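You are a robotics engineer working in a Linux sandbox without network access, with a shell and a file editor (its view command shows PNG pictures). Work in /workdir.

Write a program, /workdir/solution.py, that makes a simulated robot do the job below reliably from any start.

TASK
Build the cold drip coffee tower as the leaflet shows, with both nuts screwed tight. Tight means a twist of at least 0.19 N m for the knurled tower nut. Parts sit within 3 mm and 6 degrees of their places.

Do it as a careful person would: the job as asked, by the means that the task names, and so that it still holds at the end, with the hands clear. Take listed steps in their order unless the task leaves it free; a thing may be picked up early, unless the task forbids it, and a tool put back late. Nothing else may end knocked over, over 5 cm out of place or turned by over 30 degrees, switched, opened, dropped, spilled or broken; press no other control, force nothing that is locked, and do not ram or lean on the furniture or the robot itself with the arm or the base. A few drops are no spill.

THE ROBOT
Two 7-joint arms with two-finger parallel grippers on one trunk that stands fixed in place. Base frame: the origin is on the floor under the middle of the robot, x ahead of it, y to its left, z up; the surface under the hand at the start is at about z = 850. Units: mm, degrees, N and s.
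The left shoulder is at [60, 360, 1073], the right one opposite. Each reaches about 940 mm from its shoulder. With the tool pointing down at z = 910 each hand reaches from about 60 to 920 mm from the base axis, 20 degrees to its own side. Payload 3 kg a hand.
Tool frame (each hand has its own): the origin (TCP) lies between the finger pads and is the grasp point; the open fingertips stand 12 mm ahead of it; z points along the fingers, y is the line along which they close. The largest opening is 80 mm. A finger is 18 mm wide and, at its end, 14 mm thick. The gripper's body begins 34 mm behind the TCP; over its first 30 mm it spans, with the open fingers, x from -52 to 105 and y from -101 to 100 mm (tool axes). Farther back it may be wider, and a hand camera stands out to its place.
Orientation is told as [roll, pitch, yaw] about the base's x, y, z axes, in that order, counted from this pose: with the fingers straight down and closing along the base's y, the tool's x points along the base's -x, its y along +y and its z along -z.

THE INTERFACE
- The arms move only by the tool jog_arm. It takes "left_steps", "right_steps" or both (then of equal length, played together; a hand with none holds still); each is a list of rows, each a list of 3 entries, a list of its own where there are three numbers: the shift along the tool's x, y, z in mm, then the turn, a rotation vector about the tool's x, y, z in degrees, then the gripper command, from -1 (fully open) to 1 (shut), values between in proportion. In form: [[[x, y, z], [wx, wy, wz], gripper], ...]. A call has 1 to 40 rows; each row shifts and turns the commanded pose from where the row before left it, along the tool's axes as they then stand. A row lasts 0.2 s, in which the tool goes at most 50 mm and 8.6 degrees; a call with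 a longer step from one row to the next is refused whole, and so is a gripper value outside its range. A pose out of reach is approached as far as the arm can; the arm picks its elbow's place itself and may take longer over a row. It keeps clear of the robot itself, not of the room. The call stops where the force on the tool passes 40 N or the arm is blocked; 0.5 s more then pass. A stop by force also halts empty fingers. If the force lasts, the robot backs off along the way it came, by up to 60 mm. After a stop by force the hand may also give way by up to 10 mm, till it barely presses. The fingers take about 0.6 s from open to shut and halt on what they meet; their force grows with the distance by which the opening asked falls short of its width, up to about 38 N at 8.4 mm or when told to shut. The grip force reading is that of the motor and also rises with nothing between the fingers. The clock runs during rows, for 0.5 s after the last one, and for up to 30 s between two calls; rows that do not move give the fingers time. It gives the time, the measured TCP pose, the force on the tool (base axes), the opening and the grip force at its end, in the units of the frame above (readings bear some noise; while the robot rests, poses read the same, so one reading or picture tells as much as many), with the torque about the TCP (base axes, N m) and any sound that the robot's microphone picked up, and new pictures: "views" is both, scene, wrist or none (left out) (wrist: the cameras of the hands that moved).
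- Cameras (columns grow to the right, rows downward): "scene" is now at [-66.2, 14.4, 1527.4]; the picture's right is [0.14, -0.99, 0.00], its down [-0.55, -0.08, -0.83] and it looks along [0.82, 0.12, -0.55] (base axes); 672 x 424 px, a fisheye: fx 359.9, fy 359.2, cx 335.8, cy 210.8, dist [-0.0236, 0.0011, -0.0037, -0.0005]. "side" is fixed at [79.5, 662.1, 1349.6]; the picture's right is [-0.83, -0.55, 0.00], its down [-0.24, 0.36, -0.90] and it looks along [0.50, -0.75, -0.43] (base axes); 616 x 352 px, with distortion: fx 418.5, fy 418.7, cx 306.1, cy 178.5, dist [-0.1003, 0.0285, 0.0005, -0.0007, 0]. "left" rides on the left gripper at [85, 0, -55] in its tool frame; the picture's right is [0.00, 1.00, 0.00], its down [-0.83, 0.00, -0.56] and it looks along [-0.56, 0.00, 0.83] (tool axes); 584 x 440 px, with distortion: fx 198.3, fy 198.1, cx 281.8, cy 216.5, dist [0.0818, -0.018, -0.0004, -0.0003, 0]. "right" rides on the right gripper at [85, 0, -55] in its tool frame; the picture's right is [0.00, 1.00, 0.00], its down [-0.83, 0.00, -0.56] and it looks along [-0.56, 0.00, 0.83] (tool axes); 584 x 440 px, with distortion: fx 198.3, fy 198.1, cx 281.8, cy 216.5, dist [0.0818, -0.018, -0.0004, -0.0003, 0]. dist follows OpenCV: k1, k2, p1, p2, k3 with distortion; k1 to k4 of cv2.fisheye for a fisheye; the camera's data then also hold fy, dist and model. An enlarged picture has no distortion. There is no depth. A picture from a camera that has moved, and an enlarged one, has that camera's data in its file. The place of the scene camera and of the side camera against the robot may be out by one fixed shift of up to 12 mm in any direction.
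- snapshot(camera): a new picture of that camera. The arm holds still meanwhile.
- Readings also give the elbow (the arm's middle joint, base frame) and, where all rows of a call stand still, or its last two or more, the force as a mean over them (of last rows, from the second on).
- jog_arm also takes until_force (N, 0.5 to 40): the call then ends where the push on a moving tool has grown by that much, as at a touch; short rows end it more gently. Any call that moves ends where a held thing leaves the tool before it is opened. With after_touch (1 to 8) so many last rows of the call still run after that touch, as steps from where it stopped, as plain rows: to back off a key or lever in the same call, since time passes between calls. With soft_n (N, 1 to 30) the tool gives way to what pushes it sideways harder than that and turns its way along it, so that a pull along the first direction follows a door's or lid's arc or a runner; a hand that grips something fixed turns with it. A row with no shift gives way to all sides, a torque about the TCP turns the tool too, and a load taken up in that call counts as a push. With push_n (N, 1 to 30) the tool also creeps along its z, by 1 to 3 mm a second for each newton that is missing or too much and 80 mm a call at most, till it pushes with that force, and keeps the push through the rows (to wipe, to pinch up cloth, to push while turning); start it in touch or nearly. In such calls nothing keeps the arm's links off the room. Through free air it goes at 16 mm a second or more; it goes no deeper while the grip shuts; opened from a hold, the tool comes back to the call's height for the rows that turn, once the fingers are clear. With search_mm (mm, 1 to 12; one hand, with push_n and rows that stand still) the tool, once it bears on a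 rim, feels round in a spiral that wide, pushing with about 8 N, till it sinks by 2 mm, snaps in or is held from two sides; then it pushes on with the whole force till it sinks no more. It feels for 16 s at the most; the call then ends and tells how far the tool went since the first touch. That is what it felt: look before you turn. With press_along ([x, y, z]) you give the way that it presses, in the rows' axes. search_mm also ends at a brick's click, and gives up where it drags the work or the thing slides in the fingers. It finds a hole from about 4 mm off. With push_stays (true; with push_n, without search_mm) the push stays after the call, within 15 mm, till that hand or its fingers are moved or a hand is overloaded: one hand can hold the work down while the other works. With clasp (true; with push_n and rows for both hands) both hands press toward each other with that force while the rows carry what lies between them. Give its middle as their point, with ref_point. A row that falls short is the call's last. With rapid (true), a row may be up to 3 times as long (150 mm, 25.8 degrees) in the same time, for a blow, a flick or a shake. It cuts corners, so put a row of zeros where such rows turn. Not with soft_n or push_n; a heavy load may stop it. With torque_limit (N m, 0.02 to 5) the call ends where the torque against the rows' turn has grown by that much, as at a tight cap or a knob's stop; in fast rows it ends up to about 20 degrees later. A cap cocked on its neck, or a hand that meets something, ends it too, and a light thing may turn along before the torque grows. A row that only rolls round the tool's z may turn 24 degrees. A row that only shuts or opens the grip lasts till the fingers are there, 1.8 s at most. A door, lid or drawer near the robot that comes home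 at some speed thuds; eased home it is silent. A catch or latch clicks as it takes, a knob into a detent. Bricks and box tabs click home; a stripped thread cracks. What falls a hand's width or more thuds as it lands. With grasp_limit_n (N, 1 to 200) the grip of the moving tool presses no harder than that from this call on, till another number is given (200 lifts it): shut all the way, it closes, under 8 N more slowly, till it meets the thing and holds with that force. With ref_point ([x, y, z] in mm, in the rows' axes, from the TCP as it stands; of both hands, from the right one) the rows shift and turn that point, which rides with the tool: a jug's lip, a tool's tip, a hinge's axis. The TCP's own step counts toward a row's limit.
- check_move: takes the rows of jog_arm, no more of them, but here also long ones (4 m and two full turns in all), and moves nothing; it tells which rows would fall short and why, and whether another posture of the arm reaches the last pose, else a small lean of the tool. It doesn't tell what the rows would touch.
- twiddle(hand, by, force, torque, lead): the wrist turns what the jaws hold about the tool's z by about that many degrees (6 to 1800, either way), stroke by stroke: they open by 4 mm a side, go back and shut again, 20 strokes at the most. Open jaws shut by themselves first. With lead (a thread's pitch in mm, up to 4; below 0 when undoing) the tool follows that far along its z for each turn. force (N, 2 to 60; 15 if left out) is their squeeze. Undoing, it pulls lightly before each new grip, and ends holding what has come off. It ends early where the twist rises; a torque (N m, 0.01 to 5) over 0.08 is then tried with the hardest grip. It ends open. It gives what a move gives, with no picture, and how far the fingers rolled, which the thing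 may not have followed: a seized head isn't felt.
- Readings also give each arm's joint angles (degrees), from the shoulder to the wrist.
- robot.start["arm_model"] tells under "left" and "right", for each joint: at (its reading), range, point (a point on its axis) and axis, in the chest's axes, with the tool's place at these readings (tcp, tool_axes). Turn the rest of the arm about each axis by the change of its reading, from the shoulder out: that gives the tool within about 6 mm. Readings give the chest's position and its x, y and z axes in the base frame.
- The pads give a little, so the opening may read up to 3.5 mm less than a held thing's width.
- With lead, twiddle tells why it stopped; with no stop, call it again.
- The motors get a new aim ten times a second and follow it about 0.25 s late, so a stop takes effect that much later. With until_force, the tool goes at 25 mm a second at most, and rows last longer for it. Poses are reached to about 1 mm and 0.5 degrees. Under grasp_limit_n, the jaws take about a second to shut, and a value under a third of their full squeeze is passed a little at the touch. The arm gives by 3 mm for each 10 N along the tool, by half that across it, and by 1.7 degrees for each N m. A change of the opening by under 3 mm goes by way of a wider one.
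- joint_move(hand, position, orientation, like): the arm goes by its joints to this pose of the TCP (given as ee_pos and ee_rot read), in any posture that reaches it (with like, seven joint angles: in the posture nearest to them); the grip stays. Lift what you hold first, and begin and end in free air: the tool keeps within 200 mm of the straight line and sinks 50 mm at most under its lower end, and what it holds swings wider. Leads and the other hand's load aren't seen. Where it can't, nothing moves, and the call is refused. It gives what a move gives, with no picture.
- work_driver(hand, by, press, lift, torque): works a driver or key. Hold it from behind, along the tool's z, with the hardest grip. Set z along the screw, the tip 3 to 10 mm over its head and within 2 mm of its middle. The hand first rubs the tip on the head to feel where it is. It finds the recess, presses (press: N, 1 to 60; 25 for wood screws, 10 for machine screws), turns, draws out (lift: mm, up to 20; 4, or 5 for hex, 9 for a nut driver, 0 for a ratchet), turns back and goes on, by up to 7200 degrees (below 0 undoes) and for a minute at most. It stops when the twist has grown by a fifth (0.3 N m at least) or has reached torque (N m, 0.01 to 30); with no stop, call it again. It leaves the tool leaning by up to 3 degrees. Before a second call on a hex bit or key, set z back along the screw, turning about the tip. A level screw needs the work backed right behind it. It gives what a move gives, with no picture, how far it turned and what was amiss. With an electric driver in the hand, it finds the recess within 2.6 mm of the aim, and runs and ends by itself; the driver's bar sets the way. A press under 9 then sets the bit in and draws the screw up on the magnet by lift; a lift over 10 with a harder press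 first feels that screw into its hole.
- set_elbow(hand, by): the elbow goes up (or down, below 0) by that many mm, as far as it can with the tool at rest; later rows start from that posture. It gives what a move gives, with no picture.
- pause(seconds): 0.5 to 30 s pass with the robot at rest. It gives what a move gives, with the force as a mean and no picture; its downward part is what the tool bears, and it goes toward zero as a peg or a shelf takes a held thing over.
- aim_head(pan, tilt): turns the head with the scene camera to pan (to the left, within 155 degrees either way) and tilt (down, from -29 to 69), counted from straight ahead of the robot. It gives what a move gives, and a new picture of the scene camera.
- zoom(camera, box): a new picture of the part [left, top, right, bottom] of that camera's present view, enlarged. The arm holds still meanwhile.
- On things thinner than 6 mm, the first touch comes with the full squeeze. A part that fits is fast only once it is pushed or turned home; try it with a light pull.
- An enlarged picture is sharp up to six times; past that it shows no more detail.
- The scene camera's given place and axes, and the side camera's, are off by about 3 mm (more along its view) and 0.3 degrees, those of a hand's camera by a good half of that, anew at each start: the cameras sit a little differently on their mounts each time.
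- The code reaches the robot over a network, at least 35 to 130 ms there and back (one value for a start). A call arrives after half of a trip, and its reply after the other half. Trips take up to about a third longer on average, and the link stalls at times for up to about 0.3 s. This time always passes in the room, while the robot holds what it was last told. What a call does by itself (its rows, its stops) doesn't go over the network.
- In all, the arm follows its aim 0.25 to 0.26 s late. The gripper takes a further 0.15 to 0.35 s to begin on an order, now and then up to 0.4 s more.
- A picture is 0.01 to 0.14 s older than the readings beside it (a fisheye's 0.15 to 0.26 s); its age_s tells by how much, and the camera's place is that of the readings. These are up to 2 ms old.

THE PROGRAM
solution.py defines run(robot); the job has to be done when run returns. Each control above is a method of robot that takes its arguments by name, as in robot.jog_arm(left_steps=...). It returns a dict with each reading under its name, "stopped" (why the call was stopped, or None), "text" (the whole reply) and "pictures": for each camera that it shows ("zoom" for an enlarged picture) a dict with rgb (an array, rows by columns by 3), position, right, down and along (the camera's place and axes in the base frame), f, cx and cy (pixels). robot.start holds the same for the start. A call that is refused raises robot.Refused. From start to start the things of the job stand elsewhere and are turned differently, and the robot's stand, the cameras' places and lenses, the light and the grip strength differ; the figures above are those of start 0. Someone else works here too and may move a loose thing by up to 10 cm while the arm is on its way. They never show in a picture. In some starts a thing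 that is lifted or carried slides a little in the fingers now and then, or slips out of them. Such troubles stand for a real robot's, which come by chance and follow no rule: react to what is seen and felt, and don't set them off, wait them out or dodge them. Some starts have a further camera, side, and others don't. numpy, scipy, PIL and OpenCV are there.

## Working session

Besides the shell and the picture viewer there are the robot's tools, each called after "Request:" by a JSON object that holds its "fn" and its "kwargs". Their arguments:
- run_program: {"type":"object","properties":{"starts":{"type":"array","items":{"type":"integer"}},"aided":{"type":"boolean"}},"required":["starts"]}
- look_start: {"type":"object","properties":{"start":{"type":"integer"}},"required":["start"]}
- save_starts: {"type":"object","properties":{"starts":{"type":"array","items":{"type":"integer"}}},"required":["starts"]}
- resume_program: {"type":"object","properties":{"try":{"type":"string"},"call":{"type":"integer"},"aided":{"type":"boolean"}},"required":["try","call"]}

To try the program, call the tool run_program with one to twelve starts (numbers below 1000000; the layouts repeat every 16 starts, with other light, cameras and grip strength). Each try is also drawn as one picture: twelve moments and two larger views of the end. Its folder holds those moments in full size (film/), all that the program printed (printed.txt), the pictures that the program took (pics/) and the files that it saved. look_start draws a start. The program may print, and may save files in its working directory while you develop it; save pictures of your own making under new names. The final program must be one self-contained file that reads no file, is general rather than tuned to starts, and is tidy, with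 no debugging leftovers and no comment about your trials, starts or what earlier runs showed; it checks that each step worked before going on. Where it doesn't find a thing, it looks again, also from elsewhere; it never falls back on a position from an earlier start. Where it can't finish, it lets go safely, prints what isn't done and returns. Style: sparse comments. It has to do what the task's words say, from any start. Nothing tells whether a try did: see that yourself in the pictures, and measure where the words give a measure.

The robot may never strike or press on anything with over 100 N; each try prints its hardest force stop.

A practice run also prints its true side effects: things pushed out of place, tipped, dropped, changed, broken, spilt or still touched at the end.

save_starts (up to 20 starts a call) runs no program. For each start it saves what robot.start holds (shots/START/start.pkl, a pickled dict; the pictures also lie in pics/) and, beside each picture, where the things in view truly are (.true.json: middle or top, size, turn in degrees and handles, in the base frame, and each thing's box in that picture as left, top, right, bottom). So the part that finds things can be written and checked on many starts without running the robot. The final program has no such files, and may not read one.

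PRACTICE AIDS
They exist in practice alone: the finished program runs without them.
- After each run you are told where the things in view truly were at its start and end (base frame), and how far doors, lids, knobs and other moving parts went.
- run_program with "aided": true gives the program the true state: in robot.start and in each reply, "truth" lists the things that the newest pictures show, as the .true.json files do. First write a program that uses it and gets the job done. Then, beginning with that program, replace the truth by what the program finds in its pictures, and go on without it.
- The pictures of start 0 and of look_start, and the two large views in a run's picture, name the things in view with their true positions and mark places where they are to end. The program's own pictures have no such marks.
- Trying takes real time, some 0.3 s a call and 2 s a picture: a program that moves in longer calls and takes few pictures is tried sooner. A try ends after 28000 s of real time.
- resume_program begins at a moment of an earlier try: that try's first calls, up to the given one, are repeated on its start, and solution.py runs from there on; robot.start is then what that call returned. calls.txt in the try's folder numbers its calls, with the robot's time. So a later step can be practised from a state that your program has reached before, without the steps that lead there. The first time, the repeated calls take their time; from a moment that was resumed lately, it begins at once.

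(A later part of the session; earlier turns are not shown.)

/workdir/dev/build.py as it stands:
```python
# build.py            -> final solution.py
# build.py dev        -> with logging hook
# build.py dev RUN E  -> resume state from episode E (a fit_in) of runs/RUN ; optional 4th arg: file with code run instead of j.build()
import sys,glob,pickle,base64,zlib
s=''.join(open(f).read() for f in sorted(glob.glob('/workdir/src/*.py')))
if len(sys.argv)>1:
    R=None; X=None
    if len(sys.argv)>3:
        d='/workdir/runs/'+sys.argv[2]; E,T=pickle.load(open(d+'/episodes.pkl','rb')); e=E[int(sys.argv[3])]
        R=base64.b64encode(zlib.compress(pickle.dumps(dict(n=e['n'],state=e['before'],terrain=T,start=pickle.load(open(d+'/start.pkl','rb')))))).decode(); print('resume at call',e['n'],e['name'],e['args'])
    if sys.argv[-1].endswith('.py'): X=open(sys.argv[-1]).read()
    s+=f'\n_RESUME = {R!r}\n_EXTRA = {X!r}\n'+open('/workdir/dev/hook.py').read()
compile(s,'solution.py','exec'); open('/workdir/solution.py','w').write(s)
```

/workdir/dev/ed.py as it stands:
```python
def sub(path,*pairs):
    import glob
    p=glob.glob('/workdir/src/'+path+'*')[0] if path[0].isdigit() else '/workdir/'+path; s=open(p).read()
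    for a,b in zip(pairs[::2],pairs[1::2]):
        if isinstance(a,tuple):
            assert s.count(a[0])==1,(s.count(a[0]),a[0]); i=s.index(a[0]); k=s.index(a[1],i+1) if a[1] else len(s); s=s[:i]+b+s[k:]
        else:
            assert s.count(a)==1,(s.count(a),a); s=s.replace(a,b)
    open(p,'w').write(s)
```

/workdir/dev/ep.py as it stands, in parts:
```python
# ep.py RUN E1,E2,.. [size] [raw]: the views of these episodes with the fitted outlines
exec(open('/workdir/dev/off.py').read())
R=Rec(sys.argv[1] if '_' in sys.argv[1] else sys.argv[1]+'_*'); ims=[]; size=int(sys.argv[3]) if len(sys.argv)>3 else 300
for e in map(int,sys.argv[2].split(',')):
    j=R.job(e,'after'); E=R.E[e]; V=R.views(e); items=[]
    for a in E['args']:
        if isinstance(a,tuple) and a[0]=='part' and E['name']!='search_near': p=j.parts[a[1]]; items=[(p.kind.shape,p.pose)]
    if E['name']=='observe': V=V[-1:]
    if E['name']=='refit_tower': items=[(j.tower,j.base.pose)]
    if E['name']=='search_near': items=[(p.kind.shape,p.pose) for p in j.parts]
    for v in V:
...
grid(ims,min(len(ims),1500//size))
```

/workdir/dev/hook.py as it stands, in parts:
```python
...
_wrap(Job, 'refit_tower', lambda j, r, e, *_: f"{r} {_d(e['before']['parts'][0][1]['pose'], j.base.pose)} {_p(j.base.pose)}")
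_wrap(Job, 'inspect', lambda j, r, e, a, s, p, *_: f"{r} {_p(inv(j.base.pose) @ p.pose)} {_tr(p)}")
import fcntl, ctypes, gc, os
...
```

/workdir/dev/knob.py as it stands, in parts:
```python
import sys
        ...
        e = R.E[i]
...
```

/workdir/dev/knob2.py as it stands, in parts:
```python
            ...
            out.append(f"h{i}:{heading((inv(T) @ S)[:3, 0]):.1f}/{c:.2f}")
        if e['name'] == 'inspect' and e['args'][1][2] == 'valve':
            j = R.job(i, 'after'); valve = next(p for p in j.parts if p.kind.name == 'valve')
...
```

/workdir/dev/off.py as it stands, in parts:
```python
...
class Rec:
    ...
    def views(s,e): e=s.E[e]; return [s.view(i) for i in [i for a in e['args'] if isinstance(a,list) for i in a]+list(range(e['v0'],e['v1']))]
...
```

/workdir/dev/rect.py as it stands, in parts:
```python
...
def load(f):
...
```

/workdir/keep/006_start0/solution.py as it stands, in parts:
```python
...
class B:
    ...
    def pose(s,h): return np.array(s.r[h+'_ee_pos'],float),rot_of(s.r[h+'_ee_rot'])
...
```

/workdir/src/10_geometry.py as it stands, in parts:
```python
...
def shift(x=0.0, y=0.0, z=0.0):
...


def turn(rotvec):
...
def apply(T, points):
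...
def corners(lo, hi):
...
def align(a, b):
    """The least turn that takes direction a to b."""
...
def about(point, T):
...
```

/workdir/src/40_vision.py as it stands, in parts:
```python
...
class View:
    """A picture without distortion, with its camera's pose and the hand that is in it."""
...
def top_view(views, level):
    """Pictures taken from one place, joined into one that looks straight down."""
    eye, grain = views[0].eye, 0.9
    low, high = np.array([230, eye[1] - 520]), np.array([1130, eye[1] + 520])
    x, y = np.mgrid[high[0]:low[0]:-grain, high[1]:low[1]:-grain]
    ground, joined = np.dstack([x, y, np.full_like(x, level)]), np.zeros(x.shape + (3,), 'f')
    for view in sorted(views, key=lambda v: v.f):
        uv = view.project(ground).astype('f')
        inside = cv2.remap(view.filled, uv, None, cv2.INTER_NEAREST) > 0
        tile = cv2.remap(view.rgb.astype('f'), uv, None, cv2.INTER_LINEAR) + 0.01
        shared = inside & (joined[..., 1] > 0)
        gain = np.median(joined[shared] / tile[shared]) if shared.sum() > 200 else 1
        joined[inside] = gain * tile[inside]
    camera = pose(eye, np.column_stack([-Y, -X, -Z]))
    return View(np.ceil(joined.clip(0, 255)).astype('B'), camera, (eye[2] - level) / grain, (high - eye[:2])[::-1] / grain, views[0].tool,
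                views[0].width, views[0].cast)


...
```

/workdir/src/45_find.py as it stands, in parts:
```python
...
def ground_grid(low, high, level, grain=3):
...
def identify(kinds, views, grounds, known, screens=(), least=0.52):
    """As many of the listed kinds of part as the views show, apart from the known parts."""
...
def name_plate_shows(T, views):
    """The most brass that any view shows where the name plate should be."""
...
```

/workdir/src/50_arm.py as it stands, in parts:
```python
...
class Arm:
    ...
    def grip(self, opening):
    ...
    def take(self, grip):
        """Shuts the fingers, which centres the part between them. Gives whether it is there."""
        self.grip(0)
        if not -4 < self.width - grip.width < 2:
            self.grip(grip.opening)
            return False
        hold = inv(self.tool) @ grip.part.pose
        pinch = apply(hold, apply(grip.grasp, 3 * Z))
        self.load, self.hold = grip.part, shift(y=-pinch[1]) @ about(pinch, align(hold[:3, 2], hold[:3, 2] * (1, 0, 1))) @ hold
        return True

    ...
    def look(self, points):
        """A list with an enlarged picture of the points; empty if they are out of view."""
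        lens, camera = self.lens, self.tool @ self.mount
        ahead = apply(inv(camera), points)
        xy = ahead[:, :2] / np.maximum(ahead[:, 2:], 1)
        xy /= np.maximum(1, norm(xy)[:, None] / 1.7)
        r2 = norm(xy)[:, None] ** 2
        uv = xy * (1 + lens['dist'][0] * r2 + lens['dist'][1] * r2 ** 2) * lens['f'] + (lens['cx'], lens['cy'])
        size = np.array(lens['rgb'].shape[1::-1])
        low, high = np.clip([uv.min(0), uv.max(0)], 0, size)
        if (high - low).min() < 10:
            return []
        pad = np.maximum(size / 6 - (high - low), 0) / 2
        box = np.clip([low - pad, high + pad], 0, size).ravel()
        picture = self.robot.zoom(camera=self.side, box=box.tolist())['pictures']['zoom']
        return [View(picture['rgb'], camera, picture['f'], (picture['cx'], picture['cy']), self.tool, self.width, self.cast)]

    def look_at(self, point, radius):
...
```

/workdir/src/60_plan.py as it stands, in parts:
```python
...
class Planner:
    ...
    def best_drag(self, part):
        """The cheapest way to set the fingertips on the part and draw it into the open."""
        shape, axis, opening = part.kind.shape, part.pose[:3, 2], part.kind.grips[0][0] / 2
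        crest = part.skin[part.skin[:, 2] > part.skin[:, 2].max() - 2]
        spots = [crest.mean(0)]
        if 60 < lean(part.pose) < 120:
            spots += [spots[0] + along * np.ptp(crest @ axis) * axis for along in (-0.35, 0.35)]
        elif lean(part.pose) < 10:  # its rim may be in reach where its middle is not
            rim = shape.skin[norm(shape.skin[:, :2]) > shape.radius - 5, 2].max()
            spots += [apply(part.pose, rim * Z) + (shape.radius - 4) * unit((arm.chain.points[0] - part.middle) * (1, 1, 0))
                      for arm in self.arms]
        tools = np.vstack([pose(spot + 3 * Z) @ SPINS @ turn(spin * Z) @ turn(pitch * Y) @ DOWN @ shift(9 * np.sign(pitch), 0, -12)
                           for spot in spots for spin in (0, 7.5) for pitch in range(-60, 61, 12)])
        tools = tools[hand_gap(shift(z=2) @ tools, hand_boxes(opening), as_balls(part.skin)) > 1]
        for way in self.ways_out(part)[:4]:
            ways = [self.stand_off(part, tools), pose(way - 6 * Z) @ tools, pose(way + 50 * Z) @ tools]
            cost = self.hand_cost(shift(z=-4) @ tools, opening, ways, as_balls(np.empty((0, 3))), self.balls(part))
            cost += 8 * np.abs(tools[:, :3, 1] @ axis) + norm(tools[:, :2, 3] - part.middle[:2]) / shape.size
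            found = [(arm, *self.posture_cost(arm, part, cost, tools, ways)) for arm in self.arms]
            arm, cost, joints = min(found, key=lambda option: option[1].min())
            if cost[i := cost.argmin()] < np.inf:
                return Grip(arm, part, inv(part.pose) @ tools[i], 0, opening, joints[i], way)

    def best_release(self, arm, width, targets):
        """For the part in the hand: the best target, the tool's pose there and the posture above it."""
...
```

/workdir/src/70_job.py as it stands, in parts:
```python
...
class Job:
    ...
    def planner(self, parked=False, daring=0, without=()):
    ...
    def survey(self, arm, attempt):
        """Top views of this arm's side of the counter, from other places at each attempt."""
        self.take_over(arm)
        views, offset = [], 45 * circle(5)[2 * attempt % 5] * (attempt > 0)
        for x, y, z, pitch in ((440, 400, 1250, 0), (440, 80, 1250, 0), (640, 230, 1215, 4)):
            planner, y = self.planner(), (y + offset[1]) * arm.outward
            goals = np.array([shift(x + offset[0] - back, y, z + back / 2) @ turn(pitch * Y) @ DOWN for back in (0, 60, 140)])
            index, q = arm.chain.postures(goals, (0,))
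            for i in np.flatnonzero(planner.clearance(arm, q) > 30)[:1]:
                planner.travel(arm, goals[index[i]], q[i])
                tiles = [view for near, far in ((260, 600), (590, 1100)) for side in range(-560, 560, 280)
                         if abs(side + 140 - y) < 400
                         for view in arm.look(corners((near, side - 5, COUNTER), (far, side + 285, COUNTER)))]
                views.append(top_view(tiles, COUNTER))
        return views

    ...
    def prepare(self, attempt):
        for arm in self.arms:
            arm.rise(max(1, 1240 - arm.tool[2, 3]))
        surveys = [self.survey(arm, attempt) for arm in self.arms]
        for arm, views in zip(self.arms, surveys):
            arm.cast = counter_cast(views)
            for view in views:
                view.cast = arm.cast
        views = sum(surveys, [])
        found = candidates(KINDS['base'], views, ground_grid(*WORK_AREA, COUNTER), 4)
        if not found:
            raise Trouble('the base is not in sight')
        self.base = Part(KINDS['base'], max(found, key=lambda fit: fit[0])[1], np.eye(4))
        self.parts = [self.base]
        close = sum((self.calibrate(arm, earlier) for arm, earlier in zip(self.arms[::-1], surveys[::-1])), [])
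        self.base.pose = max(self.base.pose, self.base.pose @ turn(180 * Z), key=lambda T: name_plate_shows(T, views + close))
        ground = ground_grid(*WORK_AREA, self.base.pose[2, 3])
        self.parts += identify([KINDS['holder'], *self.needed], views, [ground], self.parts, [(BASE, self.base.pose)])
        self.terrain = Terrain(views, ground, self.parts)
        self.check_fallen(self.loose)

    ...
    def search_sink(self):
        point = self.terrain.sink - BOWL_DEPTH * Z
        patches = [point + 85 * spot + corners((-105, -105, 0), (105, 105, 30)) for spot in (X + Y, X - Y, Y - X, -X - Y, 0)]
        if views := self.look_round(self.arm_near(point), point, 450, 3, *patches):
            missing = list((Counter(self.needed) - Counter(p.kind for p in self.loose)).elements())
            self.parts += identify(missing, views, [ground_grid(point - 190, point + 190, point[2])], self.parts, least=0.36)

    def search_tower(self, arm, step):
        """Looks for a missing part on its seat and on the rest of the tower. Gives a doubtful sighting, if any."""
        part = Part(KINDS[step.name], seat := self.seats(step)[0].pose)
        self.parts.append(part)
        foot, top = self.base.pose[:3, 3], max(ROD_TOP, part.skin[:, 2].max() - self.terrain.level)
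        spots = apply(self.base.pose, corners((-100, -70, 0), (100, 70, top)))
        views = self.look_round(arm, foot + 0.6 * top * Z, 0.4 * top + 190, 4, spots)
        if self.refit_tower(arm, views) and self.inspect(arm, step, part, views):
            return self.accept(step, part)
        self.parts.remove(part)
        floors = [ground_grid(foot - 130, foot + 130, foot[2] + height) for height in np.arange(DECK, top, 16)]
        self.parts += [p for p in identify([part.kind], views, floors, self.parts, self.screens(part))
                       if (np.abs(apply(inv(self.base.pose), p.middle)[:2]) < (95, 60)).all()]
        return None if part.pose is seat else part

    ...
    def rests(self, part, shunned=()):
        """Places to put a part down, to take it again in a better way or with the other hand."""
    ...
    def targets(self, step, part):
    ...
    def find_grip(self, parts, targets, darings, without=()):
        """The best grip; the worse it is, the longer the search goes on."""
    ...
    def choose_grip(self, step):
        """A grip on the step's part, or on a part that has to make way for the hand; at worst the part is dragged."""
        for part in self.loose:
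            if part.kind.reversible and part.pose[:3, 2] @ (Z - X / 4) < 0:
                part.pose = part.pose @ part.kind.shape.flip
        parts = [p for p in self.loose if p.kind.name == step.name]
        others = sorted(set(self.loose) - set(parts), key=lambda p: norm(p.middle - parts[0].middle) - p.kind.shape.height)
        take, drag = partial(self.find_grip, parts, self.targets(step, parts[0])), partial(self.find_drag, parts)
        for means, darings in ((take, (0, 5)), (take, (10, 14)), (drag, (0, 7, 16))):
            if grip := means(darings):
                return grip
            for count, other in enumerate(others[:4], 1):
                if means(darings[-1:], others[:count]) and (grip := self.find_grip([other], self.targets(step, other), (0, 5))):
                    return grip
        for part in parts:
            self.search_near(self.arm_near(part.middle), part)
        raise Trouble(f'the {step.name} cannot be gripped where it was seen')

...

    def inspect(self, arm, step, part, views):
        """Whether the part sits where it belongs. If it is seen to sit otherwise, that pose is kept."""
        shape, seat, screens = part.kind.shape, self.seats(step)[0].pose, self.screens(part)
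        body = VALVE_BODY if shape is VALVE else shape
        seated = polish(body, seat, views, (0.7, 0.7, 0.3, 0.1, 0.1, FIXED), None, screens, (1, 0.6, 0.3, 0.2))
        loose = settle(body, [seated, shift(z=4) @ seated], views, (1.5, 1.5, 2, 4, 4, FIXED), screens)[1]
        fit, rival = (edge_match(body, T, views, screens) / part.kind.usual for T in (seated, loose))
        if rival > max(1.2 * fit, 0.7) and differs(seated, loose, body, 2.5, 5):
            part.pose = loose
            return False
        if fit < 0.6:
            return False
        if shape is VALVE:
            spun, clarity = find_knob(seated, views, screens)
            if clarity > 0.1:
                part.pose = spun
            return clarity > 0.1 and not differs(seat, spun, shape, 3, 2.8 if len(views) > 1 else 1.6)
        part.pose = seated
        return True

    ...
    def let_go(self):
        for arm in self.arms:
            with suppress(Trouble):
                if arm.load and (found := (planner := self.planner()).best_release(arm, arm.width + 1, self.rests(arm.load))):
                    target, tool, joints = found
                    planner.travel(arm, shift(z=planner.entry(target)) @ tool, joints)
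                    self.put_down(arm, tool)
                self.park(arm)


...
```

```bash
cd /workdir; cat > /tmp/e.py <<'EOF'
exec(open('/workdir/dev/ed.py').read())
sub('40', """    camera = pose(eye, np.column_stack([-Y, -X, -Z]))
    return View(np.ceil(joined.clip(0, 255)).astype('B'), camera, (eye[2] - level) / grain, (high - eye[:2])[::-1] / grain, views[0].tool,
                views[0].width, views[0].cast)
""", """    rgb, camera = np.ceil(joined.clip(0, 255)).astype('B'), pose(eye, np.column_stack([-Y, -X, -Z]))
    f, centre = (eye[2] - level) / grain, (high - eye[:2])[::-1] / grain
    return View(rgb, camera, f, centre, views[0].tool, views[0].width, views[0].cast)
""")
sub('50', """        pinch = apply(hold, apply(grip.grasp, 3 * Z))
        self.load, self.hold = grip.part, shift(y=-pinch[1]) @ about(pinch, align(hold[:3, 2], hold[:3, 2] * (1, 0, 1))) @ hold
""", """        pinch, axis = apply(hold, apply(grip.grasp, 3 * Z)), hold[:3, 2]
        self.load, self.hold = grip.part, shift(y=-pinch[1]) @ about(pinch, align(axis, axis * (1, 0, 1))) @ hold
""", """        return [View(picture['rgb'], camera, picture['f'], (picture['cx'], picture['cy']), self.tool, self.width, self.cast)]
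""", """        centre = picture['cx'], picture['cy']
        return [View(picture['rgb'], camera, picture['f'], centre, self.tool, self.width, self.cast)]
""")
sub('60', """        tools = np.vstack([pose(spot + 3 * Z) @ SPINS @ turn(spin * Z) @ turn(pitch * Y) @ DOWN @ shift(9 * np.sign(pitch), 0, -12)
                           for spot in spots for spin in (0, 7.5) for pitch in range(-60, 61, 12)])
""", """        slants = [turn(pitch * Y) @ DOWN @ shift(9 * np.sign(pitch), 0, -12) for pitch in range(-60, 61, 12)]
        tools = np.vstack([pose(spot + 3 * Z) @ SPINS @ turn(spin * Z) @ slant
                           for spot in spots for spin in (0, 7.5) for slant in slants])
""")
sub('70', """            planner, y = self.planner(), (y + offset[1]) * arm.outward
            goals = np.array([shift(x + offset[0] - back, y, z + back / 2) @ turn(pitch * Y) @ DOWN for back in (0, 60, 140)])
""", """            planner, x, y = self.planner(), x + offset[0], (y + offset[1]) * arm.outward
            goals = np.array([shift(x - back, y, z + back / 2) @ turn(pitch * Y) @ DOWN for back in (0, 60, 140)])
""", """        self.base.pose = max(self.base.pose, self.base.pose @ turn(180 * Z), key=lambda T: name_plate_shows(T, views + close))
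""", """        either_way = self.base.pose, self.base.pose @ turn(180 * Z)
        self.base.pose = max(either_way, key=lambda T: name_plate_shows(T, views + close))
""", """        patches = [point + 85 * spot + corners((-105, -105, 0), (105, 105, 30)) for spot in (X + Y, X - Y, Y - X, -X - Y, 0)]
""", """        patch, ground = corners((-105, -105, 0), (105, 105, 30)), ground_grid(point - 190, point + 190, point[2])
        patches = [point + 85 * spot + patch for spot in (X + Y, X - Y, Y - X, -X - Y, 0)]
""", "identify(missing, views, [ground_grid(point - 190, point + 190, point[2])], self.parts, least=0.36)", "identify(missing, views, [ground], self.parts, least=0.36)",
"""                if means(darings[-1:], others[:count]) and (grip := self.find_grip([other], self.targets(step, other), (0, 5))):
""", """                in_the_way = means(darings[-1:], others[:count])
                if in_the_way and (grip := self.find_grip([other], self.targets(step, other), (0, 5))):
""", """                if arm.load and (found := (planner := self.planner()).best_release(arm, arm.width + 1, self.rests(arm.load))):
""", """                planner = self.planner()
                if arm.load and (found := planner.best_release(arm, arm.width + 1, self.rests(arm.load))):
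""")
EOF
python3 /tmp/e.py; python3 dev/build.py; python3 - <<'EOF'
import ast, re, collections
src=open('/workdir/solution.py').read(); t=ast.parse(src)
names=collections.Counter(n.id for n in ast.walk(t) if isinstance(n,ast.Name) and isinstance(n.ctx,ast.Load))
attrs=collections.Counter(n.attr for n in ast.walk(t) if isinstance(n,ast.Attribute) and isinstance(n.ctx,ast.Load))
for n in ast.walk(t):
    if isinstance(n,(ast.FunctionDef,ast.ClassDef)) and not names[n.name] and not attrs[n.name] and not n.name.startswith('__'): print('unused def',n.name)
    if isinstance(n,ast.Attribute) and isinstance(n.ctx,ast.Store) and not attrs[n.attr]: print('unused attr',n.attr)
    if isinstance(n,ast.FunctionDef):
        loads={m.id for m in ast.walk(n) if isinstance(m,ast.Name) and isinstance(m.ctx,ast.Load)}
        for v in {m.id for m in ast.walk(n) if isinstance(m,ast.Name) and isinstance(m.ctx,ast.Store)}|{a.arg for a in n.args.args}:
            if v not in loads and v not in('_','self'): print('unused local',n.name,v)
for n in t.body:
    if isinstance(n,ast.Assign):
        for m in ast.walk(n):
            if isinstance(m,ast.Name) and isinstance(m.ctx,ast.Store) and not names[m.id]: print('unused const',m.id)
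    if isinstance(n,(ast.Import,ast.ImportFrom)):
        for a in n.names:
            if not names[a.asname or a.name]: print('unused import',a.name)
print(len(src.splitlines()), re.findall(r'\n\n\n\n+',src).__len__(), [l for l in src.splitlines() if re.search(r'#.*(start \d|trial|run \d|debug)',l)], 'open(' in src)
EOF
```

```text
unused def run
unused local edges eye
unused local inspect arm
2140 0 [] False
```

```bash
cd /workdir; sed -i 's/def inspect(self, arm, step, part, views)/def inspect(self, step, part, views)/; s/self\.inspect(arm, /self.inspect(/g' src/70_job.py; grep -n "inspect" src/*.py; sed -i "s/_wrap(Job, 'inspect', lambda j, r, e, a, s, p, \*_/_wrap(Job, 'inspect', lambda j, r, e, s, p, *_/" dev/hook.py; grep -n "inspect" dev/hook.py dev/ep.py | cut -c1-200; sed -i "s/e\['args'\]\[1\]\[2\] == 'valve'/e['args'][-2][2] == 'valve'/" dev/knob.py dev/knob2.py; python3 dev/build.py; cp -r src keep/src_039; cp solution.py keep/solution_039.py; tail -12 solution.py
```

```text
src/70_job.py:183:        if self.refit_tower(arm, views) and self.inspect(step, part, views):
src/70_job.py:474:    def inspect(self, step, part, views):
src/70_job.py:521:        if self.tried or self.detours or not self.inspect(step, part, views[-1:]):
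src/70_job.py:524:            if not self.inspect(step, part, views):
dev/hook.py:68:_wrap(Job, 'inspect', lambda j, r, e, s, p, *_: f"{r} {_p(inv(j.base.pose) @ p.pose)} {_tr(p)}")
                    planner.travel(arm, shift(z=planner.entry(target)) @ tool, joints)
                    self.put_down(arm, tool)
                self.park(arm)


def run(robot):
    job = Job(robot)
    try:
        job.build()
    except (Trouble, robot.Refused) as trouble:
        print(f'Stopped: {trouble}. Not built in:', ', '.join(step.name for step in STEPS if step not in job.built))
    job.let_go()
```

```bash
cd /workdir; (for i in $(seq 1 200); do free -m | awk '/Mem/{print $7}'; sleep 5; done > /tmp/mem.txt 2>&1 &); echo started
```

```text
started
```

Request:
{"fn": "run_program", "kwargs": {"starts": [400,404,405,412,414,415]}}

```text
start 400: the program ran to its end; ended at 1246 s after 760 calls; force stops 0; side effects: none; picture: runs/039_start400/film.png
truly, at the start (base frame, mm): tower base middle [513.0, -92.0, 979.0], turned 20.0 degrees; glass carafe middle [765.0, -240.0, 886.0], turned 10.0 degrees; carafe funnel middle [687.0, -112.0, 858.0], turned -34.0 degrees; brass column middle [695.0, 240.0, 908.0], turned -90.0 degrees; brass column middle [695.0, 190.0, 908.0], turned -90.0 degrees; brass column middle [695.0, 140.0, 908.0], turned -90.0 degrees; brass column middle [695.0, 90.0, 908.0], turned -90.0 degrees; dark shelf middle [615.0, 165.0, 873.0], turned -90.0 degrees; pale shelf middle [525.0, 165.0, 873.0], turned -90.0 degrees; grounds glass middle [574.0, -308.0, 894.0], turned -14.0 degrees; filter disc middle [682.0, -437.0, 874.0], turned -88.0 degrees; drip spreader middle [820.0, -105.0, 858.0], turned -83.0 degrees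; drip valve middle [485.0, -253.0, 882.0], turned -180.0 degrees; tank bung middle [465.0, 235.0, 864.0], turned 109.0 degrees; water tank middle [610.0, -224.0, 904.0], turned -45.0 degrees; tank lid middle [566.0, -413.0, 870.0], turned -123.0 degrees
truly, at the end (base frame, mm): tower base middle [513.0, -91.0, 979.0], turned 19.0 degrees; glass carafe middle [513.0, -91.0, 910.0], turned 28.0 degrees; carafe funnel middle [512.0, -92.0, 947.0], turned -15.0 degrees; brass column middle [571.0, -71.0, 1034.0], turned -117.0 degrees; brass column middle [453.0, -111.0, 1034.0], turned -137.0 degrees; brass column middle [454.0, -111.0, 924.0], turned -71.0 degrees; brass column middle [571.0, -71.0, 924.0], turned -41.0 degrees; dark shelf middle [513.0, -92.0, 979.0], turned -161.0 degrees; pale shelf middle [512.0, -91.0, 1089.0], turned -161.0 degrees; grounds glass middle [512.0, -93.0, 1010.0], turned 20.0 degrees; filter disc middle [512.0, -94.0, 1012.0], turned -54.0 degrees; drip spreader middle [512.0, -93.0, 1047.0], turned -124.0 degrees; drip valve middle [514.0, -98.0, 1094.0], turned 19.0 degrees; tank bung middle [512.0, -91.0, 1110.0], turned 84.0 degrees; water tank middle [512.0, -91.0, 1150.0], turned -26.0 degrees; tank lid middle [512.0, -91.0, 1202.0], turned -66.0 degrees

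start 404: the program ran to its end; ended at 1152 s after 704 calls; force stops 0; side effects: none; picture: runs/039_start404/film.png
truly, at the start (base frame, mm): tower base middle [513.0, 20.0, 979.0], turned 99.0 degrees; glass carafe middle [678.0, 102.0, 886.0], turned 89.0 degrees; carafe funnel middle [355.0, -8.0, 858.0], turned -153.0 degrees; brass column middle [645.0, 340.0, 908.0], turned -90.0 degrees; brass column middle [645.0, 290.0, 908.0], turned -90.0 degrees; brass column middle [645.0, 240.0, 908.0], turned -90.0 degrees; brass column middle [645.0, 190.0, 908.0], turned -90.0 degrees; dark shelf middle [565.0, 265.0, 873.0], turned -90.0 degrees; pale shelf middle [475.0, 265.0, 873.0], turned -90.0 degrees; grounds glass middle [448.0, -186.0, 894.0], turned -155.0 degrees; filter disc middle [402.0, -284.0, 882.0], turned 119.0 degrees; drip spreader middle [699.0, -21.0, 858.0], turned -159.0 degrees; drip valve middle [398.0, -99.0, 882.0], turned 90.0 degrees; tank bung middle [458.0, 477.0, 856.0], turned 147.0 degrees; water tank middle [768.0, -210.0, 896.0], turned 63.0 degrees; tank lid middle [640.0, -330.0, 864.0], turned 12.0 degrees
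truly, at the end (base frame, mm): tower base middle [513.0, 20.0, 979.0], turned 98.0 degrees; glass carafe middle [513.0, 19.0, 910.0], turned 53.0 degrees; carafe funnel middle [513.0, 19.0, 947.0], turned -159.0 degrees; brass column middle [504.0, 80.0, 924.0], turned 174.0 degrees; brass column middle [522.0, -42.0, 924.0], turned -171.0 degrees; brass column middle [504.0, 81.0, 1034.0], turned -112.0 degrees; brass column middle [522.0, -42.0, 1034.0], turned -129.0 degrees; dark shelf middle [513.0, 20.0, 979.0], turned -82.0 degrees; pale shelf middle [513.0, 20.0, 1089.0], turned -82.0 degrees; grounds glass middle [513.0, 20.0, 1010.0], turned -117.0 degrees; filter disc middle [512.0, 20.0, 1012.0], turned 173.0 degrees; drip spreader middle [513.0, 20.0, 1047.0], turned -75.0 degrees; drip valve middle [520.0, 22.0, 1094.0], turned 99.0 degrees; tank bung middle [513.0, 20.0, 1110.0], turned 94.0 degrees; water tank middle [513.0, 20.0, 1150.0], turned 86.0 degrees; tank lid middle [513.0, 20.0, 1202.0], turned 51.0 degrees
the lid slipped out of the fingers; trying again

start 405: the program ran to its end; ended at 1132 s after 707 calls; force stops 0; side effects: none; picture: runs/039_start405/film.png
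truly, at the start (base frame, mm): tower base middle [494.0, -106.0, 979.0], turned -89.0 degrees; glass carafe middle [705.0, -363.0, 886.0], turned 102.0 degrees; carafe funnel middle [637.0, -61.0, 858.0], turned 5.0 degrees; brass column middle [589.0, 191.0, 908.0], turned -90.0 degrees; brass column middle [589.0, 141.0, 908.0], turned -90.0 degrees; brass column middle [589.0, 91.0, 908.0], turned -90.0 degrees; brass column middle [589.0, 41.0, 908.0], turned -90.0 degrees; dark shelf middle [509.0, 116.0, 873.0], turned -90.0 degrees; pale shelf middle [419.0, 116.0, 873.0], turned -90.0 degrees; grounds glass middle [502.0, -363.0, 894.0], turned -90.0 degrees; filter disc middle [689.0, -224.0, 874.0], turned -174.0 degrees; drip spreader middle [306.0, -161.0, 858.0], turned 31.0 degrees; drip valve middle [326.0, -281.0, 872.0], turned 140.0 degrees; tank bung middle [386.0, -125.0, 856.0], turned -172.0 degrees; water tank middle [550.0, -478.0, 896.0], turned 67.0 degrees; tank lid middle [363.0, -438.0, 871.0], turned 42.0 degrees
truly, at the end (base frame, mm): tower base middle [494.0, -106.0, 979.0], turned -90.0 degrees; glass carafe middle [494.0, -106.0, 910.0], turned 147.0 degrees; carafe funnel middle [494.0, -106.0, 947.0], turned 65.0 degrees; brass column middle [494.0, -44.0, 1034.0], turned -120.0 degrees; brass column middle [494.0, -168.0, 1034.0], turned -121.0 degrees; brass column middle [493.0, -45.0, 924.0], turned -45.0 degrees; brass column middle [494.0, -168.0, 924.0], turned -98.0 degrees; dark shelf middle [494.0, -107.0, 979.0], turned -89.0 degrees; pale shelf middle [494.0, -106.0, 1089.0], turned -90.0 degrees; grounds glass middle [494.0, -107.0, 1010.0], turned -14.0 degrees; filter disc middle [494.0, -107.0, 1012.0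], turned -144.0 degrees; drip spreader middle [495.0, -108.0, 1047.0], turned 92.0 degrees; drip valve middle [487.0, -107.0, 1094.0], turned -89.0 degrees; tank bung middle [494.0, -107.0, 1110.0], turned -170.0 degrees; water tank middle [495.0, -107.0, 1150.0], turned 128.0 degrees; tank lid middle [495.0, -107.0, 1202.0], turned 147.0 degrees

start 412: the program ran to its end; ended at 1151 s after 692 calls; force stops 0; side effects: none; picture: runs/039_start412/film.png
truly, at the start (base frame, mm): tower base middle [478.0, -8.0, 979.0], turned -93.0 degrees; glass carafe middle [685.0, -70.0, 886.0], turned 161.0 degrees; carafe funnel middle [664.0, -173.0, 866.0], turned 122.0 degrees; brass column middle [696.0, 301.0, 908.0], turned -90.0 degrees; brass column middle [695.0, 251.0, 908.0], turned -90.0 degrees; brass column middle [695.0, 201.0, 908.0], turned -90.0 degrees; brass column middle [695.0, 151.0, 908.0], turned -90.0 degrees; dark shelf middle [615.0, 226.0, 873.0], turned -90.0 degrees; pale shelf middle [525.0, 226.0, 873.0], turned -90.0 degrees; grounds glass middle [839.0, -198.0, 886.0], turned 6.0 degrees; filter disc middle [679.0, -380.0, 874.0], turned 117.0 degrees; drip spreader middle [560.0, -202.0, 866.0], turned -155.0 degrees; drip valve middle [448.0, -300.0, 880.0], turned -178.0 degrees; tank bung middle [764.0, -37.0, 856.0], turned 43.0 degrees; water tank middle [653.0, -273.0, 904.0], turned -136.0 degrees; tank lid middle [541.0, -318.0, 871.0], turned -91.0 degrees
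truly, at the end (base frame, mm): tower base middle [478.0, -8.0, 979.0], turned -93.0 degrees; glass carafe middle [478.0, -9.0, 910.0], turned 173.0 degrees; carafe funnel middle [478.0, -8.0, 947.0], turned 134.0 degrees; brass column middle [474.0, -71.0, 1034.0], turned -142.0 degrees; brass column middle [481.0, 53.0, 1034.0], turned -123.0 degrees; brass column middle [481.0, 54.0, 924.0], turned -18.0 degrees; brass column middle [474.0, -70.0, 924.0], turned -63.0 degrees; dark shelf middle [478.0, -9.0, 979.0], turned 87.0 degrees; pale shelf middle [478.0, -8.0, 1089.0], turned -93.0 degrees; grounds glass middle [479.0, -9.0, 1010.0], turned 92.0 degrees; filter disc middle [480.0, -9.0, 1012.0], turned -172.0 degrees; drip spreader middle [478.0, -9.0, 1047.0], turned -125.0 degrees; drip valve middle [470.0, -7.0, 1094.0], turned -94.0 degrees; tank bung middle [478.0, -8.0, 1110.0], turned 39.0 degrees; water tank middle [479.0, -8.0, 1150.0], turned -109.0 degrees; tank lid middle [479.0, -8.0, 1202.0], turned -49.0 degrees

start 414: the program ran to its end; ended at 1218 s after 708 calls; force stops 0; side effects: none; picture: runs/039_start414/film.png
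truly, at the start (base frame, mm): tower base middle [669.0, -6.0, 979.0], turned -90.0 degrees; glass carafe middle [815.0, 1.0, 886.0], turned 89.0 degrees; carafe funnel middle [559.0, 23.0, 858.0], turned 100.0 degrees; brass column middle [728.0, 283.0, 908.0], turned -90.0 degrees; brass column middle [728.0, 233.0, 908.0], turned -90.0 degrees; brass column middle [729.0, 183.0, 908.0], turned -90.0 degrees; brass column middle [729.0, 133.0, 908.0], turned -90.0 degrees; dark shelf middle [649.0, 208.0, 873.0], turned -90.0 degrees; pale shelf middle [559.0, 207.0, 873.0], turned -90.0 degrees; grounds glass middle [847.0, -155.0, 886.0], turned -2.0 degrees; filter disc middle [501.0, -131.0, 882.0], turned -130.0 degrees; drip spreader middle [625.0, -174.0, 866.0], turned 36.0 degrees; drip valve middle [494.0, -340.0, 882.0], turned -131.0 degrees; tank bung middle [577.0, -59.0, 856.0], turned -152.0 degrees; water tank middle [513.0, -220.0, 904.0], turned -6.0 degrees; tank lid middle [723.0, -197.0, 871.0], turned 128.0 degrees
truly, at the end (base frame, mm): tower base middle [668.0, -5.0, 979.0], turned -91.0 degrees; glass carafe middle [668.0, -5.0, 910.0], turned 88.0 degrees; carafe funnel middle [668.0, -6.0, 947.0], turned 174.0 degrees; brass column middle [667.0, -67.0, 1034.0], turned -120.0 degrees; brass column middle [667.0, -67.0, 924.0], turned -30.0 degrees; brass column middle [669.0, 57.0, 924.0], turned -107.0 degrees; brass column middle [669.0, 57.0, 1034.0], turned -91.0 degrees; dark shelf middle [668.0, -5.0, 979.0], turned -91.0 degrees; pale shelf middle [668.0, -5.0, 1089.0], turned -91.0 degrees; grounds glass middle [667.0, -5.0, 1010.0], turned 42.0 degrees; filter disc middle [668.0, -6.0, 1012.0], turned -130.0 degrees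; drip spreader middle [668.0, -5.0, 1047.0], turned 90.0 degrees; drip valve middle [660.0, -5.0, 1094.0], turned -91.0 degrees; tank bung middle [668.0, -4.0, 1110.0], turned -152.0 degrees; water tank middle [668.0, -4.0, 1150.0], turned -97.0 degrees; tank lid middle [668.0, -3.0, 1202.0], turned 142.0 degrees

start 415: the program ran to its end; ended at 1292 s after 765 calls; force stops 0; side effects: none; picture: runs/039_start415/film.png
truly, at the start (base frame, mm): tower base middle [610.0, 83.0, 979.0], turned 180.0 degrees; glass carafe middle [772.0, -188.0, 886.0], turned -116.0 degrees; carafe funnel middle [468.0, 28.0, 858.0], turned -174.0 degrees; brass column middle [695.0, 340.0, 908.0], turned -90.0 degrees; brass column middle [695.0, 290.0, 908.0], turned -90.0 degrees; brass column middle [695.0, 240.0, 908.0], turned -90.0 degrees; brass column middle [695.0, 190.0, 908.0], turned -90.0 degrees; dark shelf middle [615.0, 265.0, 873.0], turned -90.0 degrees; pale shelf middle [525.0, 265.0, 873.0], turned -90.0 degrees; grounds glass middle [776.0, -41.0, 886.0], turned 115.0 degrees; filter disc middle [505.0, -206.0, 882.0], turned -89.0 degrees; drip spreader middle [799.0, -294.0, 858.0], turned 10.0 degrees; drip valve middle [608.0, -318.0, 865.0], turned -111.0 degrees; tank bung middle [681.0, -14.0, 856.0], turned 23.0 degrees; water tank middle [622.0, -238.0, 904.0], turned 157.0 degrees; tank lid middle [616.0, -111.0, 871.0], turned -104.0 degrees
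truly, at the end (base frame, mm): tower base middle [611.0, 82.0, 979.0], turned 178.0 degrees; glass carafe middle [612.0, 82.0, 910.0], turned 2.0 degrees; carafe funnel middle [611.0, 82.0, 947.0], turned 169.0 degrees; brass column middle [549.0, 84.0, 924.0], turned -136.0 degrees; brass column middle [673.0, 80.0, 924.0], turned -91.0 degrees; brass column middle [549.0, 84.0, 1034.0], turned -114.0 degrees; brass column middle [673.0, 80.0, 1034.0], turned -92.0 degrees; dark shelf middle [611.0, 82.0, 979.0], turned 178.0 degrees; pale shelf middle [611.0, 82.0, 1089.0], turned 178.0 degrees; grounds glass middle [611.0, 82.0, 1010.0], turned 53.0 degrees; filter disc middle [611.0, 81.0, 1012.0], turned -90.0 degrees; drip spreader middle [612.0, 82.0, 1047.0], turned 68.0 degrees; drip valve middle [612.0, 90.0, 1094.0], turned 178.0 degrees; tank bung middle [611.0, 83.0, 1110.0], turned 23.0 degrees; water tank middle [611.0, 82.0, 1150.0], turned -70.0 degrees; tank lid middle [611.0, 82.0, 1202.0], turned -91.0 degrees
```

View /workdir/runs/039_start400/film.png

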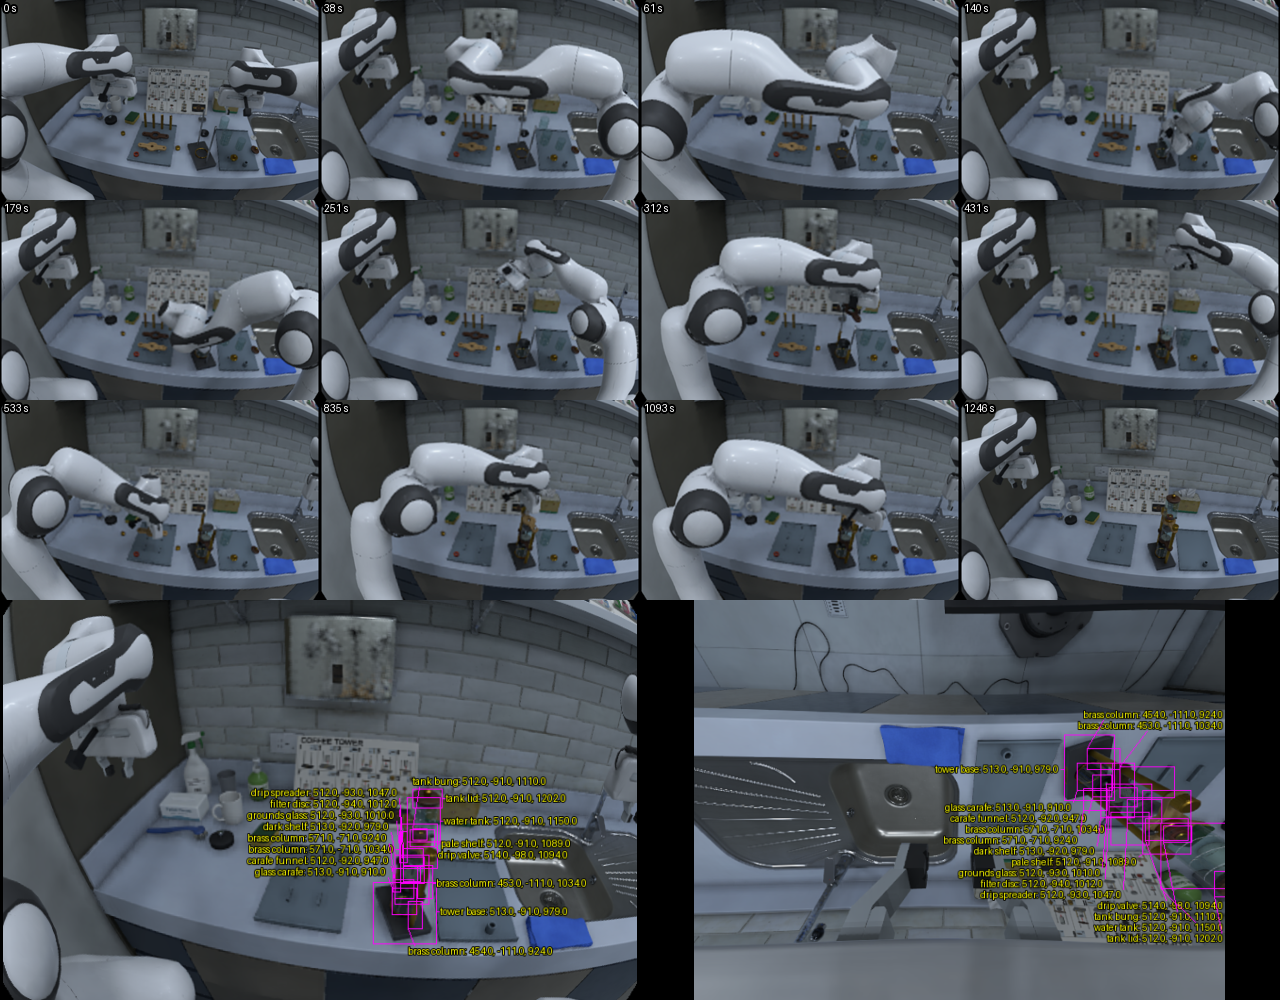

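```bash
cd /workdir; sort -n /tmp/mem.txt | head -1; ls runs/039_start400/film; python3 - <<'EOF'
import json,glob
f=sorted(glob.glob('/workdir/shots/0/pics/*scene*.true.json'))[0]
d=json.load(open(f)); d=d if isinstance(d,list) else d.get('things',d)
for t in d:
    if 'filter' in str(t.get('name')) or 'lid' in str(t.get('name')) : print(t)
EOF
```

```text
1112
00_0s.png
01_38s.png
02_61s.png
03_140s.png
04_179s.png
05_251s.png
06_312s.png
07_431s.png
08_533s.png
09_835s.png
10_1093s.png
11_1246s.png
{'name': 'filter disc', 'centre': [682.0, -437.0, 874.0], 'size': [42.0, 42.0, 49.0], 'yaw': -88.0, 'tilt': 0, 'foot_top_z': [850.0, 899.0], 'box': [518, 260, 533, 280]}
{'name': 'tank lid', 'centre': [566.0, -413.0, 870.0], 'size': [59.0, 59.0, 27.0], 'yaw': -123.0, 'tilt': 17, 'foot_top_z': [845.0, 894.0], 'box': [519, 290, 539, 311]}
```

```bash
cd /workdir; python3 dev/build.py dev
```

```text
(no output)
```

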